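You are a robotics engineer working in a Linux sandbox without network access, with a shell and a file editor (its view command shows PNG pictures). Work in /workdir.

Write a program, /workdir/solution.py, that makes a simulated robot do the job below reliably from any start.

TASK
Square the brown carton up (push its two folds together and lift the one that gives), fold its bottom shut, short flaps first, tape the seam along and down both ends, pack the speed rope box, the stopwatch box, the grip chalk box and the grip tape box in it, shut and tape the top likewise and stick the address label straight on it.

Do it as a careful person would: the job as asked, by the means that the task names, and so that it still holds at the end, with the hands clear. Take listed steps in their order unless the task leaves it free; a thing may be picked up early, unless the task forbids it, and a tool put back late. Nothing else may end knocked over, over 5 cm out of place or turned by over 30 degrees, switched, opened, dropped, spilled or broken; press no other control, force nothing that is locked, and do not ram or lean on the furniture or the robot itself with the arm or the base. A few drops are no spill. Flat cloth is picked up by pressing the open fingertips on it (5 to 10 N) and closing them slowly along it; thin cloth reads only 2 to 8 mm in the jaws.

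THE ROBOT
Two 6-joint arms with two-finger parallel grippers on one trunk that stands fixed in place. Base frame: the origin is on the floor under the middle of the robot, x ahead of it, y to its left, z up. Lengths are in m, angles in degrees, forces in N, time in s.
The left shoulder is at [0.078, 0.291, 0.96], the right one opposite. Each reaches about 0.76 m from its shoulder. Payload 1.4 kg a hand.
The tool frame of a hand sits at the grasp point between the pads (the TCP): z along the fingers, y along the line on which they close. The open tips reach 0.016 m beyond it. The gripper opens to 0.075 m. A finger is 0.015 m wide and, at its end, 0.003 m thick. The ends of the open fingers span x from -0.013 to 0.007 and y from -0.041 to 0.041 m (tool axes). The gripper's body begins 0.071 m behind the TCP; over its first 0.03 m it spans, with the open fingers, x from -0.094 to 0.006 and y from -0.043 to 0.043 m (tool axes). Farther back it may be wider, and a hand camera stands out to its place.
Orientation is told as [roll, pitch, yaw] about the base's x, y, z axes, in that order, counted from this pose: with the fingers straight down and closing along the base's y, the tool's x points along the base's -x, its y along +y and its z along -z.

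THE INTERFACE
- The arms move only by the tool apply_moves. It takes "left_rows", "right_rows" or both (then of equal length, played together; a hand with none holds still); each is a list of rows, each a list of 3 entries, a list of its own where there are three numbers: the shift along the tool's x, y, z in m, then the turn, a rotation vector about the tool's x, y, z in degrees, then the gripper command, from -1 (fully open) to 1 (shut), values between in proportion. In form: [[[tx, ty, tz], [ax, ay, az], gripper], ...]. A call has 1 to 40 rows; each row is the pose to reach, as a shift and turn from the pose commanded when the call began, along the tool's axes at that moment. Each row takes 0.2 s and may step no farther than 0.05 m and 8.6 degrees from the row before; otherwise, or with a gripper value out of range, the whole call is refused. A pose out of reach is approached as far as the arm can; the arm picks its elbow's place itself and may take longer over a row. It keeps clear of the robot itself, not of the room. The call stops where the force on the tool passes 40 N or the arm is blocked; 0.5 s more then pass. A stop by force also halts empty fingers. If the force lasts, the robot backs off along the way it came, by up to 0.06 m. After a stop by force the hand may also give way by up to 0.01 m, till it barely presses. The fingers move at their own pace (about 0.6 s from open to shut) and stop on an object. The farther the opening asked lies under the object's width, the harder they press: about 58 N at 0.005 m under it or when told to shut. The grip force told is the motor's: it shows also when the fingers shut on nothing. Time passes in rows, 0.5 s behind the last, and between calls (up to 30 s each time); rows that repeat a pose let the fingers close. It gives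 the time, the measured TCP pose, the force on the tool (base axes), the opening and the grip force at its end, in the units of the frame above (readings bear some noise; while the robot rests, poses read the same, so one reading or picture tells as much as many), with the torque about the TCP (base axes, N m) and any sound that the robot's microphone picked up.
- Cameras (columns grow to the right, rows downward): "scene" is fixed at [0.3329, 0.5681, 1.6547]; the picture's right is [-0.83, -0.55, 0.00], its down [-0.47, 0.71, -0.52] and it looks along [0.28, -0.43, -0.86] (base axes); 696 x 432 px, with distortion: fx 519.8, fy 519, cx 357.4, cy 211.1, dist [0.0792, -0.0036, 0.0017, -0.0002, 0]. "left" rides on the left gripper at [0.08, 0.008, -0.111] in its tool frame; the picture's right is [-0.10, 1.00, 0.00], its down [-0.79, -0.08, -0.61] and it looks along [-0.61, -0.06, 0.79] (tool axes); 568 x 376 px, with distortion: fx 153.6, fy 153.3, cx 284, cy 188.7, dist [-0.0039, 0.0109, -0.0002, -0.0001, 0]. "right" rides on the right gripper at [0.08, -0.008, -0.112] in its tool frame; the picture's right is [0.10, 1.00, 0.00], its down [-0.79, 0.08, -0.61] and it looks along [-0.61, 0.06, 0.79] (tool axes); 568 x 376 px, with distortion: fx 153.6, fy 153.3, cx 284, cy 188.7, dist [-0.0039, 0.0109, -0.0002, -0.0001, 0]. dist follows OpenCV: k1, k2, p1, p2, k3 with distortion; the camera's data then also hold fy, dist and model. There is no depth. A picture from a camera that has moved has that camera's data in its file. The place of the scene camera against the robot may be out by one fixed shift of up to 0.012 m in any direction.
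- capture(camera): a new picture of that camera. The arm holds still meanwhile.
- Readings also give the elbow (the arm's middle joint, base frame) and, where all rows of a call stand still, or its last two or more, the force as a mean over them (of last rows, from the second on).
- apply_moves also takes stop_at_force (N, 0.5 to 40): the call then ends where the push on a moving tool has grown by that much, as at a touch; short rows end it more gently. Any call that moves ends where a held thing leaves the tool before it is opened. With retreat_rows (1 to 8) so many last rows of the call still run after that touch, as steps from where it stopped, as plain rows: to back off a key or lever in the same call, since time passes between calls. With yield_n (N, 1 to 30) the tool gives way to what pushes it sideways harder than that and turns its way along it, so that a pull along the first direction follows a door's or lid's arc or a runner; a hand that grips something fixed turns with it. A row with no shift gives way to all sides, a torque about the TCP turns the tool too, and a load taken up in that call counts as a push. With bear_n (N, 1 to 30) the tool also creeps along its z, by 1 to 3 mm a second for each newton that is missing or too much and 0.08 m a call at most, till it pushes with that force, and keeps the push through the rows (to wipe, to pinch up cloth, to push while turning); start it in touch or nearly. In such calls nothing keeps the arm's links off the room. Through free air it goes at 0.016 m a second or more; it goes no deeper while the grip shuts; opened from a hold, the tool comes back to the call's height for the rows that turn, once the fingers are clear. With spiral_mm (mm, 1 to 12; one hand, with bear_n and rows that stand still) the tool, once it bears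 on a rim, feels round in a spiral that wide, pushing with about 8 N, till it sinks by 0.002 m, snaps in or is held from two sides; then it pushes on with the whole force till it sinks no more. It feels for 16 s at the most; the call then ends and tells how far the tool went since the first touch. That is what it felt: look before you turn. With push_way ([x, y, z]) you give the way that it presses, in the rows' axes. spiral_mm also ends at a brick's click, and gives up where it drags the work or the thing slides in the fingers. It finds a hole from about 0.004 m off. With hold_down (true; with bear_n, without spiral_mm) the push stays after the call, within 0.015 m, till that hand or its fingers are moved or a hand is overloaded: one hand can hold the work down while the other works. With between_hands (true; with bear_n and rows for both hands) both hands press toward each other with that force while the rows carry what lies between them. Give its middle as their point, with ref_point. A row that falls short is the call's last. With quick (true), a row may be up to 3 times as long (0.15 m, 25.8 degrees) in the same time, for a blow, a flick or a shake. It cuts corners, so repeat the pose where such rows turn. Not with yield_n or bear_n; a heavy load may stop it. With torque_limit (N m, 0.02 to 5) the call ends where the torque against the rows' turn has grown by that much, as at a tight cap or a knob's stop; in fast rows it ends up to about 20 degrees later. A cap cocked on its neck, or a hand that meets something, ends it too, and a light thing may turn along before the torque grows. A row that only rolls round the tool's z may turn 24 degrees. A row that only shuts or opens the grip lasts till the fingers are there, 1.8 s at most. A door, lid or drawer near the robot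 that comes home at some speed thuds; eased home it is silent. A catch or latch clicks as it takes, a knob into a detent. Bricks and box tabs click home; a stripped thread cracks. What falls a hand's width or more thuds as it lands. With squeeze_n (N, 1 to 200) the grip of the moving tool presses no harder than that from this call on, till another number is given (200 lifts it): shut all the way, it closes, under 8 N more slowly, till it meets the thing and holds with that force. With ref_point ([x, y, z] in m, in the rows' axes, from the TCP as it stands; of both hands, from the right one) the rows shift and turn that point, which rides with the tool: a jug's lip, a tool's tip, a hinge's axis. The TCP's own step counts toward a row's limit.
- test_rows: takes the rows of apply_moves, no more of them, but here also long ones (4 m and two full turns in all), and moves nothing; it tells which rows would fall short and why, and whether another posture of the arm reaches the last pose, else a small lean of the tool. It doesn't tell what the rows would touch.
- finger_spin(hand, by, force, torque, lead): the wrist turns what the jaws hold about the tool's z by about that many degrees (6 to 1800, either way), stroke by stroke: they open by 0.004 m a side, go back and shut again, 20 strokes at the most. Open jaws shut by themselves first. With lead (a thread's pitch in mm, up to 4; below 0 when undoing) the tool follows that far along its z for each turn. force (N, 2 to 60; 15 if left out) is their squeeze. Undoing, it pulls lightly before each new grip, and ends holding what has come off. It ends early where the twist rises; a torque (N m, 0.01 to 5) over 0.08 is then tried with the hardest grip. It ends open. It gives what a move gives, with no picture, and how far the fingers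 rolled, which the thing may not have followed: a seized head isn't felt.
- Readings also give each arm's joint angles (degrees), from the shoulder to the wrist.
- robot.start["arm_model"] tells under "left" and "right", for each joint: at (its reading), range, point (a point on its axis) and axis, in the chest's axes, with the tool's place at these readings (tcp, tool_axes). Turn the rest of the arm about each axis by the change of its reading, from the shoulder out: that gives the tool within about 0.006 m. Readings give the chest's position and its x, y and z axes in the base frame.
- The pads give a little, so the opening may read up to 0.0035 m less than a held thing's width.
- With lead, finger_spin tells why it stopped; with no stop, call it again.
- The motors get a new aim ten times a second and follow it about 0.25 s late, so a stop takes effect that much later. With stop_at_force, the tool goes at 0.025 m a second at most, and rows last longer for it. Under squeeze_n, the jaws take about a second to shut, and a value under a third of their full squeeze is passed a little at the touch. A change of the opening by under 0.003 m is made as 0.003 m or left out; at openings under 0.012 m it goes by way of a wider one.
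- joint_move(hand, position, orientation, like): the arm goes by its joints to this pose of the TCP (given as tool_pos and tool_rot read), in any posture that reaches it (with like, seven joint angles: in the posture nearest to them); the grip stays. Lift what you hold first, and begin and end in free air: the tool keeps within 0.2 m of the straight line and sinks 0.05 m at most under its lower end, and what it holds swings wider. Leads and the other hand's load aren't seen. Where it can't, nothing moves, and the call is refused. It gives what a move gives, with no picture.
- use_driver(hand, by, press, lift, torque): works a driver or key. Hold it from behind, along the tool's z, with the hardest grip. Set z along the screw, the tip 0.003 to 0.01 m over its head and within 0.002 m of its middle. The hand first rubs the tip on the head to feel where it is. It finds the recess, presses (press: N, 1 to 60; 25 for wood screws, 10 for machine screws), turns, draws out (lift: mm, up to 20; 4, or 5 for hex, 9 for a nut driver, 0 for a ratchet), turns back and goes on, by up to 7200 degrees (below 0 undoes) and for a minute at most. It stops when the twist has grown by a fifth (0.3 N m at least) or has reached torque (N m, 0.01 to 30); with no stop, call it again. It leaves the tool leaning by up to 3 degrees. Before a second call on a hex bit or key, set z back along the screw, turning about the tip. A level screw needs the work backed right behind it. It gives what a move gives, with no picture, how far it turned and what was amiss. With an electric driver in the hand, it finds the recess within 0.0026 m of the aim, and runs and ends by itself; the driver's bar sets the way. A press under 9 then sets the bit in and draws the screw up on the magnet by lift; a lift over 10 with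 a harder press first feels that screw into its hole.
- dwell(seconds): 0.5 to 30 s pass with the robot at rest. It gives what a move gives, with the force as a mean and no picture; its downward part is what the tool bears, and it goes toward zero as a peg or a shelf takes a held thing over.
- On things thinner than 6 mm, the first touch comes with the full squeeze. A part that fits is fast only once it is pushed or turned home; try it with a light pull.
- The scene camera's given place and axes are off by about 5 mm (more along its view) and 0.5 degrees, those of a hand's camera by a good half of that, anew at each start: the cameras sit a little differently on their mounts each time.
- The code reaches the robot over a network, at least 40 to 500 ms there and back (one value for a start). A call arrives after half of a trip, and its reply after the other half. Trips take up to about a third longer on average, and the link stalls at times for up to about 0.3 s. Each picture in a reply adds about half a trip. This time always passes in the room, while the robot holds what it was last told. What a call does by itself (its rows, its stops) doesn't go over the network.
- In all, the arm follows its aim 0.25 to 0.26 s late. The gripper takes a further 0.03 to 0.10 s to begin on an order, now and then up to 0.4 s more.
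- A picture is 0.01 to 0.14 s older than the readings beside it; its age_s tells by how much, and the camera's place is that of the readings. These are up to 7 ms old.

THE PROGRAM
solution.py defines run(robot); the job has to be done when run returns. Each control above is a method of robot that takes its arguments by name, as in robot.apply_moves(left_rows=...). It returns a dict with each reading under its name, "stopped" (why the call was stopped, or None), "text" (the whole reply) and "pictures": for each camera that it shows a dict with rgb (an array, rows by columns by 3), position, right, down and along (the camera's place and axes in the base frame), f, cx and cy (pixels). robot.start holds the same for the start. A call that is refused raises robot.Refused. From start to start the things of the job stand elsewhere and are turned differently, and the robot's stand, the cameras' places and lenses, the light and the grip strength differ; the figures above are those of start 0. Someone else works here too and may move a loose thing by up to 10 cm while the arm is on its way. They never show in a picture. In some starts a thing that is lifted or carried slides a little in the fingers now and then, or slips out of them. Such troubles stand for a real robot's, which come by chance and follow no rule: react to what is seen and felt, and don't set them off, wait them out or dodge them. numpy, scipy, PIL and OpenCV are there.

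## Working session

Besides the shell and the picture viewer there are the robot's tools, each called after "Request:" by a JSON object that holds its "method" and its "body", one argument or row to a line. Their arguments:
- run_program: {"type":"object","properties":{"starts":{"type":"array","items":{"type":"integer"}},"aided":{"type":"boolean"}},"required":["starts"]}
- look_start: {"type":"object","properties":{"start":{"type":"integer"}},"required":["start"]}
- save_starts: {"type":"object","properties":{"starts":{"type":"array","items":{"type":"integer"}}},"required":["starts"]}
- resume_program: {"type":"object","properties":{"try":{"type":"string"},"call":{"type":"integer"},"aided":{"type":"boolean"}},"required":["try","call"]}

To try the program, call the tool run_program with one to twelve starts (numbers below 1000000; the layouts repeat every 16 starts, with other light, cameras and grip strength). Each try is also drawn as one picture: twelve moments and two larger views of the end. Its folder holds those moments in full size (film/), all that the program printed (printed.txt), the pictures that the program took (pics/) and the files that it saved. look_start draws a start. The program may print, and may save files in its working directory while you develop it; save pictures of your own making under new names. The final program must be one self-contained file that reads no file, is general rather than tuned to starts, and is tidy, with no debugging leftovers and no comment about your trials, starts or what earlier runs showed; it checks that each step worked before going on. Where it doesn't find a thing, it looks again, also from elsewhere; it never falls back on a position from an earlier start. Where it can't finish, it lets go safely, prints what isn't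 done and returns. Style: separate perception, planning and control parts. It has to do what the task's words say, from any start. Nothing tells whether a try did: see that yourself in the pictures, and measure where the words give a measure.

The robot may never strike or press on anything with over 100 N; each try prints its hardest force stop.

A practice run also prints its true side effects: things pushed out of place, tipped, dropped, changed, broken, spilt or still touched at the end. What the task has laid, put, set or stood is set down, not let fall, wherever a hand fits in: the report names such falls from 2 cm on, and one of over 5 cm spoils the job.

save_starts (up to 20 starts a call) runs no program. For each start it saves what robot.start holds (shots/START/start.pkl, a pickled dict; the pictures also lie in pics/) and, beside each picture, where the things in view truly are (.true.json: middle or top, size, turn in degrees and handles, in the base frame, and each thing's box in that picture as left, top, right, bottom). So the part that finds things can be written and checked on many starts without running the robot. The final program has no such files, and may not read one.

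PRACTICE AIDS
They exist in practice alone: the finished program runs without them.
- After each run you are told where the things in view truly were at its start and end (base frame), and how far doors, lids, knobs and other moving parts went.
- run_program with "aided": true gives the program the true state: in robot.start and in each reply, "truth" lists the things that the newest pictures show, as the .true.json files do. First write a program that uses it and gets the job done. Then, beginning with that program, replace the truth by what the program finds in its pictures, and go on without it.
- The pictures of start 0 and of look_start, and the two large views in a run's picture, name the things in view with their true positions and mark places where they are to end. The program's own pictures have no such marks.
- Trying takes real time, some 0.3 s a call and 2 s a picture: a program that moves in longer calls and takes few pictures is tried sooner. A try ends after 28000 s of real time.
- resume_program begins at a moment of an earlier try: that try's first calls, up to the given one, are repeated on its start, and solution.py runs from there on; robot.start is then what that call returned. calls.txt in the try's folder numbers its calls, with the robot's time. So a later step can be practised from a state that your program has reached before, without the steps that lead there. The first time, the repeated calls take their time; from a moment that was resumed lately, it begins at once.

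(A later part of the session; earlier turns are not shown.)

```bash
cd /workdir; ls dev dev/src; wc -l dev/src/*
```

```text
dev:
__pycache__
an1.py
an10.py
an11.py
an12.py
an13.py
an14.py
an15.py
an16.py
an17.py
an18.py
an19.py
an2.py
an20.py
an21.py
an22.py
an23.py
an24.py
an25.py
an26.py
an27.py
an28.py
an29.py
an3.py
an30.py
an31.py
an32.py
an4.py
an5.py
an6.py
an7.py
an8.py
an9.py
an_bo.py
an_m.py
an_rt.py
b1.py
b10.py
b11.py
b12.py
b13.py
b14.py
b15.py
b16.py
b2.py
b3.py
b4.py
b5.py
b6.py
b7.py
b8.py
b9.py
build.py
c1.py
c2.py
cal
cb.py
de.py
dk.py
dk_old.py
dr.py
e1.py
e2.py
e20.py
e21.py
e22.py
e23.py
e3.py
e4.py
e5.py
ed.py
ends.py
errs.py
f1.py
f2.py
f3.py
f4.py
f5.py
f6.py
f7.py
f8.py
f9.py
fl.py
g1.py
g2.py
g3.py
g4.py
g5.py
g6.py
g7.py
g8.py
h1.py
hist.py
hooks.py
ib.py
ih.py
ih2.py
kin0.py
kit.py
lk.py
lk2.py
m.sh
m1.out
m2.out
mock.out
mock.py
mp.py
mp2.py
p.sh
pb.py
pics.py
probeS.pkl
px.py
px2.py
q.py
q2.py
r.sh
set1.txt
sh.py
src
src_old
states.pkl
sv.py
t.py
tr.sh
trace.txt
vs.py
why.py
wrap.py
x.py

dev/src:
00_geometry.py
05_models.py
08_seeing.py
10_calibration.py
12_tracking.py
20_gestures.py
25_planning.py
30_control.py
35_worker.py
40_skills.py
60_job.py
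   251 dev/src/00_geometry.py
   350 dev/src/05_models.py
   355 dev/src/08_seeing.py
   173 dev/src/10_calibration.py
   114 dev/src/12_tracking.py
   430 dev/src/20_gestures.py
   266 dev/src/25_planning.py
   243 dev/src/30_control.py
   317 dev/src/35_worker.py
  1032 dev/src/40_skills.py
    21 dev/src/60_job.py
  3552 total
```

```bash
cd /workdir/dev/src; cat 30_control.py
```

```text
# =====================================================================================
# Control: motion of the two hands
# =====================================================================================

class Hands:
    """Moves the hands along paths of true poses, making up for the joints' offsets, give and friction."""

    FRICTION, LOAD_FRICTION = vec(0.45, 0.33, 0.3, 0.75, 0.7, 0.75), 0.17
    STIFFNESS, GREATEST_GIVE = np.radians(vec(80, 80, 80, 10, 10, 10)), vec(9.6, 9.6, 9.6, 13, 25, 13)

    def __init__(self, robot):
        self.robot, self.reading, self.heard, self.times_blocked = robot, robot.start, [], 0
        self.arms = {hand: Arm(hand) for hand in HANDS}
        self.sent = {hand: self.read_pose(hand) for hand in HANDS}
        self.jaws = {hand: WIDE for hand in HANDS}
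        self.load = {hand: None for hand in HANDS}
        self.aim, self.lead, self.trim, self.push = {}, {}, {}, {}
        self.calm_at = dict.fromkeys(HANDS, 0.0)
        for hand, arm in self.arms.items():
            arm.mount = arm.nominal_mount = self.sent[hand].inverse() @ Camera(robot.start["pictures"][hand]).pose
            self.aim_at_rest(hand)

    # ---- readings

    def call(self, control, **arguments):
        reply = getattr(self.robot, control)(**arguments)
        if "left_tool_pos" in reply:
            self.reading = reply
        self.heard += [word for line in re.findall(r"heard: (.*)", reply["text"]) for word in re.findall(r"\w+", line)]
        return reply

    def read_pose(self, hand):
        return Pose(self.reading[hand + "_tool_pos"], from_rpy(*self.reading[hand + "_tool_rot"]))

    def readings(self, hand):
        return np.delete(np.array(self.reading[hand + "_joint angles"], float), 2)

    def opening(self, hand):
        return self.reading[hand + "_width"]

    def torques(self, hand, angles, wrench):
        """The joints' torques that exert this wrench and bear what the hand carries."""
        arm = self.arms[hand]
        if self.load[hand]:
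            weight, centre = self.load[hand]
            wrench = wrench + weight * np.r_[Z, np.cross(arm.tool(angles).R @ centre, Z)]
        return arm.jacobian(angles).T @ wrench

    def angles(self, hand):
        """The joints' true angles."""
        arm = self.arms[hand]
        angles = self.readings(hand) + arm.offsets
        return angles - arm.FLEX * (arm.weight(angles) + self.torques(hand, angles, self.push[hand]))

    def pose(self, hand):
        """Where the tool truly is."""
        return self.arms[hand].tool(self.angles(hand))

    def target(self, hand):
        """Where the tool was last told to be."""
        return self.arms[hand].tool(self.aim[hand])

    def lag(self, hand):
        """By how much the fingertips fall short of their target."""
        return self.target(hand).at(TIP) - self.pose(hand).at(TIP)

    def picture(self, hand):
        """A view from a hand's camera, with the robot's own parts marked in it. A stretched arm takes time to come to rest."""
        if self.reading["clock"] < self.calm_at[hand]:
            self.call("dwell", seconds=2)
        view, arm, other = View(self.call("capture", camera=hand)["pictures"][hand], hand), self.arms[hand], OTHER[hand]
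        view.angles, view.pose = self.angles(hand) - arm.offsets, self.pose(hand) @ arm.mount
        view.hidden = gripper_mask(view, arm, self.opening(hand))
        own = arm_balls(arm, self.angles(hand), self.opening(hand))[-11:]
        view.mark_robot(np.vstack([own, arm_balls(self.arms[other], self.angles(other), self.opening(other))]))
        return view

    # ---- motion

    def aim_at_rest(self, hand):
        self.lead[hand], self.trim[hand], self.push[hand] = np.zeros((3, 6))
        self.aim[hand] = self.angles(hand)

    def order(self, hand, angles, wrench):
        """The readings to ask for, friction aside, to stand at these angles with this wrench; and the friction there."""
        arm, torques = self.arms[hand], self.torques(hand, angles, wrench)
        borne = arm.weight(angles) + torques
        return (angles - arm.offsets + arm.FLEX * borne + torques / self.STIFFNESS,
                self.FRICTION + self.LOAD_FRICTION * abs(borne) / self.STIFFNESS)

    def bearable(self, hand, angles, wrench):
        """As much of the wrench as the joints can exert without the robot taking the arm for blocked."""
        idle, friction = self.order(hand, angles, np.zeros(6))
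        give = (1 + self.LOAD_FRICTION) * abs(self.order(hand, angles, wrench)[0] - idle)
        return wrench / max(1, (give / (self.GREATEST_GIVE - friction)).max())

    def play(self, tracks, rest=1, **options):
        """Plays tracks of (angles, jaws, wrench), one entry a row, for one hand or both together."""
        rows, stretched = {}, [hand for hand in tracks if min(self.aim[hand][2], *(row[0][2] for row in tracks[hand])) < 45]
        for hand, track in tracks.items():
            arm, lead, trim = self.arms[hand], self.lead[hand], self.trim[hand]
            last, rows[hand] = self.order(hand, self.aim[hand], self.push[hand])[0], []
            for angles, jaws, wrench in track + track[-1:] * rest:
                order, friction = self.order(hand, angles, wrench)
                lead = np.clip(lead + 6 * (order - last), -friction, friction)
                trim, last = trim * np.exp(-abs(order - last) / 12), order
                rows[hand].append((arm.nominal(np.clip(order + lead + trim, arm.LOW + 0.3, arm.HIGH - 0.3)), jaws))
            self.aim[hand], self.lead[hand], self.trim[hand], self.push[hand] = angles, lead, trim, wrench
        rows = [dict(zip(tracks, row)) for row in zip(*rows.values())]
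        while rows:
            rows = self.spaced(rows)
            rows = self.send(rows[:40], options) + rows[40:]
        self.calm_at.update(dict.fromkeys(stretched, self.reading["clock"] + 1.5))

    def spaced(self, rows):
        """The rows, with as many put between them as it takes to keep the steps short."""
        spaced, last = [], dict(self.sent)
        for row in rows:
            parts = int(max(max(np.divide(last[hand].gap(pose), (0.048, 8.3))) for hand, (pose, _) in row.items())) + 1
            spaced += [{hand: (last[hand].blend(pose, k / parts), jaws) for hand, (pose, jaws) in row.items()}
                       for k in range(1, parts + 1)]
            last.update({hand: pose for hand, (pose, _) in row.items()})
        return spaced

    def send(self, rows, options):
        """Makes one call. Returns the rows that are left if it was stopped for a thing that has not really left the jaws."""
        arguments, openings = {}, {hand: self.opening(hand) for hand in HANDS}
        rows = [{hand: row.get(hand, (self.sent[hand], self.jaws[hand])) for hand in rows[0]} for row in rows]
        for hand in rows[0]:
            back = self.sent[hand].inverse()
            moves = [(back @ row[hand][0], np.clip(1 - 2 * row[hand][1] / WIDE, -1, 1)) for row in rows]
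            arguments[hand + "_rows"] = [[move.p.tolist(), rotvec(move.R).tolist(), float(grip)] for move, grip in moves]
            self.sent[hand], self.jaws[hand] = rows[-1][hand]
        try:
            reply = self.call("apply_moves", **arguments, **options)
            trouble = reply["stopped"] or "out of reach" in reply["text"] and "a pose was out of reach"
        except self.robot.Refused as refusal:
            trouble = str(refusal)
        if not trouble:
            return []
        standing = {hand: (self.sent[hand], self.jaws[hand]) for hand in HANDS if self.push[hand].any()}
        for hand in HANDS:
            self.resync(hand)
        slip = re.search(r"row (\d+) \((\w+) hand\): the held thing left", trouble)
        if slip and self.opening(slip[2]) > 0.8 * openings[slip[2]] - 0.0001:
            return [standing | row for row in rows[min(int(slip[1]), len(rows) - 1):]]
        for hand in HANDS:
            self.aim_at_rest(hand)
        self.times_blocked += "blocked" in trouble
        raise Failed(trouble)

    def resync(self, hand):
        """Makes the commanded pose known again after a call that ended early."""
        pose = self.read_pose(hand)
        with contextlib.suppress(self.robot.Refused):
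            self.call("joint_move", hand=hand, position=pose.p.tolist(), orientation=to_rpy(pose.R).tolist(),
                      like=list(self.reading[hand + "_joint angles"]))
        self.sent[hand] = pose

    def follow(self, speed=0.12, spin=30.0, rest=1, curved=False, options=None, **paths):
        """Moves through waypoints (poses or Ways), given per hand; both hands keep in step.

        Legs are straight, or with `curved` straight in joint space."""
        tracks = {hand: [] for hand in paths}
        state = {hand: (self.target(hand), self.aim[hand], self.jaws[hand], self.push[hand]) for hand in paths}
        for ways in zip(*paths.values()):
            goal, count = {}, 1
            for hand, way in zip(paths, ways):
                way = way if isinstance(way, Way) else Way(way)
                before, angles_before, jaws, wrench_before = state[hand]
                pose = way.pose_for(self.arms[hand]) if way.pose else before
                angles = self.reach(hand, pose) if way.pose else angles_before
                wrench = wrench_before if way.push is None else np.r_[way.push, np.cross(pose.R @ way.at, way.push)]
                goal[hand] = (pose, angles, jaws if way.jaws is None else way.jaws, self.bearable(hand, angles, wrench))
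                distance, angle = before.gap(pose)
                seconds = max(distance / speed, angle / spin, abs(angles - angles_before).max() / (1.5 * spin),
                              np.linalg.norm((wrench - wrench_before)[:3]) / 12)
                count = max(count, int(np.ceil(seconds / 0.2 - 1e-3)))
            for hand in paths:
                (a, qa, _, wa), (b, qb, jaws, wb) = state[hand], goal[hand]
                tracks[hand] += [(qa + t * (qb - qa) if curved or a is b else self.reach(hand, a.blend(b, t)),
                                  jaws, wa + t * (wb - wa)) for t in np.arange(1, count + 1) / count]
            state = goal
        for hand, track in tracks.items():
            (before, _, _), (angles, jaws, wrench) = ([(self.aim[hand], 0, 0)] + track)[-2:]
            track[-1:-1] = [(before + t * (angles - before), jaws, wrench) for t in (0.6, 0.88) if rest]
        self.play(tracks, rest, **(options or {}))

    def reach(self, hand, pose):
        angles = self.arms[hand].solve(pose)
        if self.arms[hand].margin(angles) < -4:
            raise Failed(f"the {hand} hand cannot reach {np.round(pose.p, 3).tolist()}")
        return angles

    def move(self, hand, *waypoints, **settings):
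        self.follow(**{hand: waypoints}, **settings)

    def together(self, *moments, **settings):
        """Moves through moments, each of which gives the waypoints of the hands by name."""
        self.follow(**{hand: [moment[hand] for moment in moments] for hand in moments[0]}, **settings)

    def shift(self, hand, by, **settings):
        self.move(hand, self.arms[hand].eased(self.target(hand) + by), **settings)

    def settle(self, *hands, within=0.002):
        """In free air, trims away what the hands are off their targets."""
        for _ in range(3):
            off = [hand for hand in hands if np.linalg.norm(self.lag(hand)) > within]
            if not off:
                return
            for hand in off:
                error, friction = self.aim[hand] - self.angles(hand), self.order(hand, self.aim[hand], self.push[hand])[1]
                way, astray = np.sign(error), abs(error) > 0.12
                ahead = np.clip(way * (self.lead[hand] + self.trim[hand] + error), 0.8 * friction, friction + 1.5)
                self.lead[hand] = np.where(astray, way * friction, self.lead[hand])
                self.trim[hand] = np.where(astray, way * (ahead - friction), self.trim[hand])
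            self.follow(**{hand: [Way()] for hand in off})

    def relieve(self, hand):
        """Stops the hand pressing on whatever holds it off its target; returns whether anything did."""
        lag = self.lag(hand)
        if np.linalg.norm(lag) > 0.008:
            self.move(hand, Way(self.target(hand) - lag + 0.002 * unit(lag), push=FREE), speed=0.05, rest=2)
        return np.linalg.norm(lag) > 0.008

    def lower(self, hand, way):
        """Goes to a waypoint bit by bit, and stays where something bears the hand first; returns whether it got there."""
        start, goal = self.target(hand), way.pose_for(self.arms[hand])
        for share in np.linspace(0, 1, 2 + int(start.gap(goal)[0] / 0.011))[1:]:
            self.move(hand, start.blend(goal, share), speed=0.04, rest=2)
            if self.lag(hand)[2] < -0.007 and self.relieve(hand):
                return False
        return True

    def set_jaws(self, hand, *openings):
        self.move(hand, *[Way(jaws=opening) for opening in openings], rest=3)

    def grip(self, hand, squeeze):
        """Shuts the jaws with this force and returns the opening at which they stopped."""
        self.move(hand, Way(jaws=SHUT), rest=6, options={"squeeze_n": squeeze})
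        return self.opening(hand)
```

```bash
cd /workdir/dev/src; cat 35_worker.py
```

```text
# =====================================================================================
# Control: going about, looking, taking and setting down
# =====================================================================================

# Joint angles for the survey, the same for both arms, and what is added to them from round to round.
SURVEY = [(5, 10, 85, 80, 90, 0), (-20, 35, 75, 60, 55, 10), (-15, 15, 115, 25, 110, -35), (0, -10, 130, 55, 65, -45),
          (15, 45, 55, 80, 80, -85), (28, 20, 100, 75, 100, -10), (20, 35, 90, 35, 85, 45), (5, 45, 65, 75, 120, 80),
          (-25, 10, 115, 65, 125, -10), (-5, 55, 40, 85, 85, -15), (15, -15, 120, 75, 90, 10), (-15, 10, 85, 65, 90, 0)]
SURVEY_CHANGES = [(0, 0, 0, 0, 0, 0), (-3, -3, -3, -2, -8, 12), (-2, -5, 0, -6, 8, -12)]


class Cargo:
    """A thing in the jaws, in the tool's frame, with the opening that it gave and the place that it was taken from."""

    def __init__(self, name, origin, grasp, width):
        self.name, self.origin, self.width = name, origin, width
        self.thing = origin.but(pose=grasp.inverse())

    @property
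    def grasp(self):
        return self.thing.pose.inverse()


class Worker:
    """Joins eyes, plans and hands, and keeps what is known of the things."""

    def __init__(self, robot):
        self.hands, self.things = Hands(robot), {}
        self.planner = Planner(self.hands.arms, self.things)
        self.cargo, self.pinching, self.homes, self.packed = {}, set(), {}, {}
        self.fumbled = set()
        self.lens, self.neutral = {}, {}

    @property
    def carton(self):
        return self.things["carton"]

    def idle(self, hand):
        return hand not in self.cargo and hand not in self.pinching and not self.hands.push[hand].any()

    def until(self, done, act, what, tries=3):
        """Acts until it is seen to be done; picks itself up after mishaps."""
        for _ in range(tries):
            if done():
                return
            try:
                act()
            except Failed as mishap:
                print(f"While trying to {what}: {mishap}")
                self.recover()
        if not done():
            raise Failed(f"could not {what}")

    def recover(self):
        """Takes the hands off all but what they still carry, and looks at the carton and at all that they may have moved."""
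        dropped, places = [], [self.hands.pose(hand).p for hand in HANDS if self.hands.pose(hand).p[2] < 0.88]
        beside = [name for name in ("tape gun", *Box.KINDS)
                  if self.things.get(name) and any(np.linalg.norm(self.things[name].pose.p - place) < 0.18 for place in places)]
        for hand in sorted(("right", "left"), key=self.pinching.__contains__):
            if hand in self.cargo and not self.holds(hand):
                cargo, tool = self.cargo[hand], self.hands.pose(hand)
                dropped.append(cargo.name)
                self.release(hand, cargo.origin.put(*tool.at(cargo.thing.pose.p)[:2], (tool @ cargo.thing.pose).yaw))
            with contextlib.suppress(Failed):
                self.back_off(hand)
        with contextlib.suppress(Failed):
            self.look("carton", *self.carton.likely_upsets(), flaps=self.carton.loose_flaps())
        for name in dropped:
            thing = self.things[name]
            if isinstance(thing, Box) and self.carton.surrounds(thing.pose.p):
                self.stow(thing.but(pose=thing.pose + 0.008 * Z))
                with contextlib.suppress(Failed):
                    self.look_inside()
            else:
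                self.find_dropped(name, thing)
        for name in beside:
            self.find_dropped(name, self.things[name])

    def back_off(self, hand):
        hands = self.hands
        hands.move(hand, Way(push=FREE))
        hands.relieve(hand)
        if hand not in self.cargo:
            hands.load[hand] = None
            self.pinching.discard(hand)
            if hands.opening(hand) > 0.001:
                hands.set_jaws(hand, min(WIDE, hands.opening(hand) + 0.012))
        tool = hands.target(hand)
        if tool.p[2] < 0.98:
            hands.move(hand, Way(tool) + (0.05 * Z - 0.03 * tool.R[:, 2]), speed=0.06)

    # ---- free motion

    def limbs(self):
        hands = self.hands
        return {hand: Limb(hands.arms[hand], hands.aim[hand],
                           hands.jaws[hand] if hand not in self.cargo else self.cargo[hand].width,
                           thing_balls(self.cargo[hand].thing) if hand in self.cargo else NOTHING) for hand in HANDS}

    def go(self, **ways):
        """Takes the hands through free air to these waypoints; an idle hand makes room."""
        hands = self.hands
        goals = {hand: hands.reach(hand, way.pose_for(hands.arms[hand])) for hand, way in ways.items()}
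        limbs = self.limbs()
        plan, slack = self.planner.routes(limbs, goals)
        for hand in set(HANDS) - set(ways):
            crowded = apart(limbs[hand].balls(), limbs[OTHER[hand]].at(goals[OTHER[hand]]).balls()) < 0.12
            if (slack < 0 or crowded) and self.idle(hand) and abs(limbs[hand].angles - PARK).max() > 1:
                roomy = self.planner.routes(limbs, {hand: PARK, **goals})
                plan, slack = roomy if roomy[1] > min(slack, 0) - 0.005 else (plan, slack)
        if slack < -0.035:
            raise Failed("there is no free way for the hands")
        for hand, postures in plan:
            path = [Way(hands.arms[hand].tool(posture), push=FREE) for posture in postures]
            jaws = ways[hand].jaws if hand in ways and hand not in self.cargo else None
            hands.move(hand, *path, Way(jaws=jaws), curved=True, speed=0.12 if hand in self.cargo else 0.2, spin=40, rest=2)

    def take_posture(self, **postures):
        self.go(**{hand: Way(self.hands.arms[hand].tool(posture)) for hand, posture in postures.items()})

    def park(self, *hands):
        self.take_posture(**dict.fromkeys(hands, PARK))

    # ---- looking

    def survey(self):
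        """Looks at the table from many postures, calibrates the arms and finds all things; looks again while one is missing."""
        hands, views = self.hands, []
        for change in SURVEY_CHANGES:
            for posture in np.add(SURVEY, change):
                hands.follow(speed=0.2, spin=40, rest=4, curved=True,
                             **{hand: [hands.arms[hand].tool(posture)] for hand in HANDS})
                views += [hands.picture(hand) for hand in HANDS]
            self.stock(views)
            missing = [name for name in ("carton", "mat", "tape gun", "label feeder", *Box.KINDS) if not self.things.get(name)]
            if not missing:
                return
        raise Failed(f"the {missing[0]} is nowhere to be seen")

    def stock(self, views):
        for view in views:
            self.lens[view.name] = copy.copy(view)
            self.lens[view.name].clear_to = np.where(view.hidden, 0, 9).astype(np.float32)
        for hand in HANDS:
            self.neutral[hand] = np.median(np.vstack([view.table_tints() for view in views if view.name == hand]), 0)
        for view in views:
            view.balance(self.neutral[view.name])
        self.things.update(take_stock(self.hands.arms, views))
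        for hand in HANDS:
            self.hands.aim_at_rest(hand)

    def picture(self, hand):
        view = self.hands.picture(hand)
        view.balance(self.neutral[hand], hulls(self.in_sight(None)))
        return view

    def view(self, hand, points, hiding, earlier=(), facing=None):
        """A picture of these points; an idle hand first goes where it sees them well, and otherwise than the earlier views."""
        if self.idle(hand):
            limbs = self.limbs()
            posture = self.planner.lookout(limbs[hand], limbs[OTHER[hand]], self.lens[hand], points, hiding,
                                           [view.pose.p for view in earlier], facing)
            if posture is not limbs[hand].angles:
                self.take_posture(**{hand: posture})
        return self.picture(hand)

    def in_sight(self, name):
        """All other things that may hide the named one."""
        held = [cargo.thing.but(pose=self.hands.pose(hand) @ cargo.thing.pose)
                for hand, cargo in self.cargo.items() if cargo.name != name]
        return self.planner.others(name) + held + [box.but(pose=self.carton.pose @ box.pose) for box in self.packed.values()]

    def look(self, name, *guesses, hands=HANDS, views=(), flaps=None, turned=30):
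        """Finds a thing anew, at one of the guesses or around the first, and looks again from elsewhere until it has."""
        guesses, views, earlier = guesses or (self.things[name],), list(views), []
        self.things[name] = guesses[0]
        for extent, turns in ((0.12, turned), (0.12, turned), (0.2, max(turned, 90)), (0.35, 180)):
            known = self.in_sight(name)
            if not views or extent > 0.12:
                idle = [hand for hand in hands if self.idle(hand)]
                for hand in [*hands, *idle * (len(idle) < len(hands))]:
                    views.append(self.view(hand, guesses[0].corners(), hulls(known), earlier + views))
            found = recognise(guesses, views, known, extent, turns, flaps or {})
            if found:
                self.things[name] = found
                return found
            if extent > 0.12:
                hands = HANDS
            else:
                earlier, views = earlier + views, []
        raise Failed(f"the {name} is nowhere to be seen")

    def confirm(self, name, *hands):
        """Makes sure, from where the hands are about to take hold, that the thing has not been moved."""
        before, poses = self.things[name], [self.hands.target(hand) for hand in hands]
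        found = self.look(name, hands=hands, views=[self.picture(hand) for hand in hands])
        distance, angle = found.pose.gap(before.pose)
        if distance > 0.015 or angle > 10:
            raise Failed(f"the {name} has been moved")
        if any(pose.gap(self.hands.target(hand))[0] > 0.001 for hand, pose in zip(hands, poses)):
            self.go(**{hand: Way(pose) for hand, pose in zip(hands, poses)})
        return found

    def check_cargo(self, hand, views):
        """Takes over how the thing lies in the jaws, and returns the grasp."""
        cargo = self.cargo[hand]
        found = fit_in_hand(cargo.thing, self.hands.pose(hand), views, hulls(self.in_sight(cargo.name)))
        if not self.holds(hand):
            raise Failed(f"the {cargo.name} has slipped out of the fingers")
        cargo.thing = found or cargo.thing
        return cargo.grasp

    def sees_tape(self):
        """Whether the tape is seen to run along the seam and well down both end walls."""
        carton, hiding = self.carton, hulls(self.in_sight("carton"))
        views = [self.view(hand, tape_track(carton, stretch)[0].reshape(-1, 3), hiding, facing=carton.pose.R @ facing)
                 for hand, stretch, facing in (("right", (0.105, 0.15), X), ("left", (-0.15, 0.1), unit(Z - X)))]
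        return bare_length(self.look("carton", views=views), views, hiding) < 0.012

    def look_inside(self):
        """Finds out, from above, how the packed boxes lie; looks elsewhere for the last one if it is not among them."""
        self.go(right=Packing(self.carton).way_out()[-1])
        views = [self.picture("right"), self.view("left", self.carton.corners(), [])]
        carton = self.look("carton", hands=["left"], views=views)
        self.packed = fit_contents(carton, views[0], self.packed)
        name, box = [*self.packed.items()][-1]
        if box.filled < 0.15:
            del self.packed[name]
            self.find_dropped(name, self.homes[name].put(*carton.pose.at(box.pose.p)[:2], box.pose.yaw))

    def find_dropped(self, name, guess):
        """Looks for a thing that has got loose; a box that lies in the carton counts as packed."""
        with contextlib.suppress(Failed):
            self.look(name, guess, turned=180)
        if isinstance(guess, Box) and self.carton.surrounds(self.things[name].pose.p):
            self.stow(self.things[name])

    def finish(self):
        """Sets down whatever is still held, and takes the hands clear."""
        for hand in HANDS:
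            with contextlib.suppress(Failed):
                if not self.idle(hand):
                    self.back_off(hand)
                if hand in self.cargo:
                    self.put_back(hand)
        with contextlib.suppress(Failed):
            self.park(*HANDS)

    # ---- taking and setting down

    def holds(self, hand):
        """A label is too thin to be felt."""
        return self.hands.opening(hand) > 0.5 * self.cargo[hand].width - 0.002

    def descend(self, hand, pose, back, within=0.002):
        """Brings the hand exactly to a pose, from this far back."""
        hands = self.hands
        hands.move(hand, Way(pose) + back, rest=2)
        hands.settle(hand, within=within)
        hands.move(hand, pose, speed=0.05, rest=2)
        if -hands.lag(hand) @ unit(back) > 0.008 or np.linalg.norm(hands.lag(hand)) > 0.016:
            raise Failed("the fingers met something")

    def pick(self, hand, name, grasp, width, squeeze, back=Z):
        """Takes hold of a thing; the grasp is a waypoint in its frame."""
        self.go(**{hand: Way(self.things[name].pose @ grasp.pose, grasp.jaws) + 0.09 * back})
        thing = self.confirm(name, hand)
        self.descend(hand, thing.pose @ grasp.pose, 0.04 * back, 0.006 if isinstance(thing, Box) else 0.002)
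        opening = self.hands.grip(hand, squeeze)
        if not width - 0.008 < opening < width + 0.012:
            raise Failed(f"the fingers did not get hold of the {name}")
        self.homes.setdefault(name, thing)
        self.cargo[hand], self.things[name] = Cargo(name, thing, grasp.pose, opening), None
        self.hands.load[hand] = thing.WEIGHT, grasp.pose.local(thing.CENTRE_OF_MASS)

    def release(self, hand, thing):
        self.things[self.cargo.pop(hand).name], self.hands.load[hand] = thing, None

    def stow(self, box):
        """From now on the box belongs to the carton's contents."""
        self.packed[box.name], self.things[box.name] = box.but(pose=self.carton.pose.inverse() @ box.pose), None

    def set_down(self, hand, thing, jaws):
        """Lowers what the hand holds from just above this place, lets go of it and rises."""
        hands, pose = self.hands, thing.pose @ self.cargo[hand].grasp
        hands.lower(hand, Way(pose + 0.002 * Z))
        self.release(hand, thing)
        hands.move(hand, hands.target(hand) - 0.002 * Z, Way(jaws=jaws), rest=4)
        hands.move(hand, Way(hands.target(hand)) + 0.07 * Z)

    def carry(self, hand, thing, jaws):
        """Carries what the hand holds to this place, low over the table, and sets it down."""
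        self.hands.shift(hand, 0.03 * Z)
        self.go(**{hand: Way(thing.pose @ self.cargo[hand].grasp) + 0.03 * Z})
        self.set_down(hand, thing, jaws)

    def put_back(self, hand):
        self.carry(hand, self.cargo[hand].origin, min(WIDE, self.cargo[hand].width + 0.03))

    def pinch(self, hand, pose, back, jaws=0.05, squeeze=30):
        """Takes hold of a flap at this pose, coming from so far back."""
        way = Way(pose, jaws)
        self.go(**{hand: way + (back + max(0, 0.05 - back[2]) * Z)})
        self.hands.move(hand, way + back, way, speed=0.06, rest=2)
        self.close_on_flap(hand, squeeze)

    def close_on_flap(self, hand, squeeze, widest=0.01):
        self.pinching.add(hand)
        if not 0.001 < self.hands.grip(hand, squeeze) < widest:
            raise Failed("the fingers did not get hold of the flap")

    def unpinch(self, hand, away, openings=(0.015, 0.03)):
        self.hands.move(hand, *[Way(jaws=opening, push=FREE) for opening in openings], rest=2)
        self.pinching.discard(hand)
        self.hands.shift(hand, away, speed=0.08)
```

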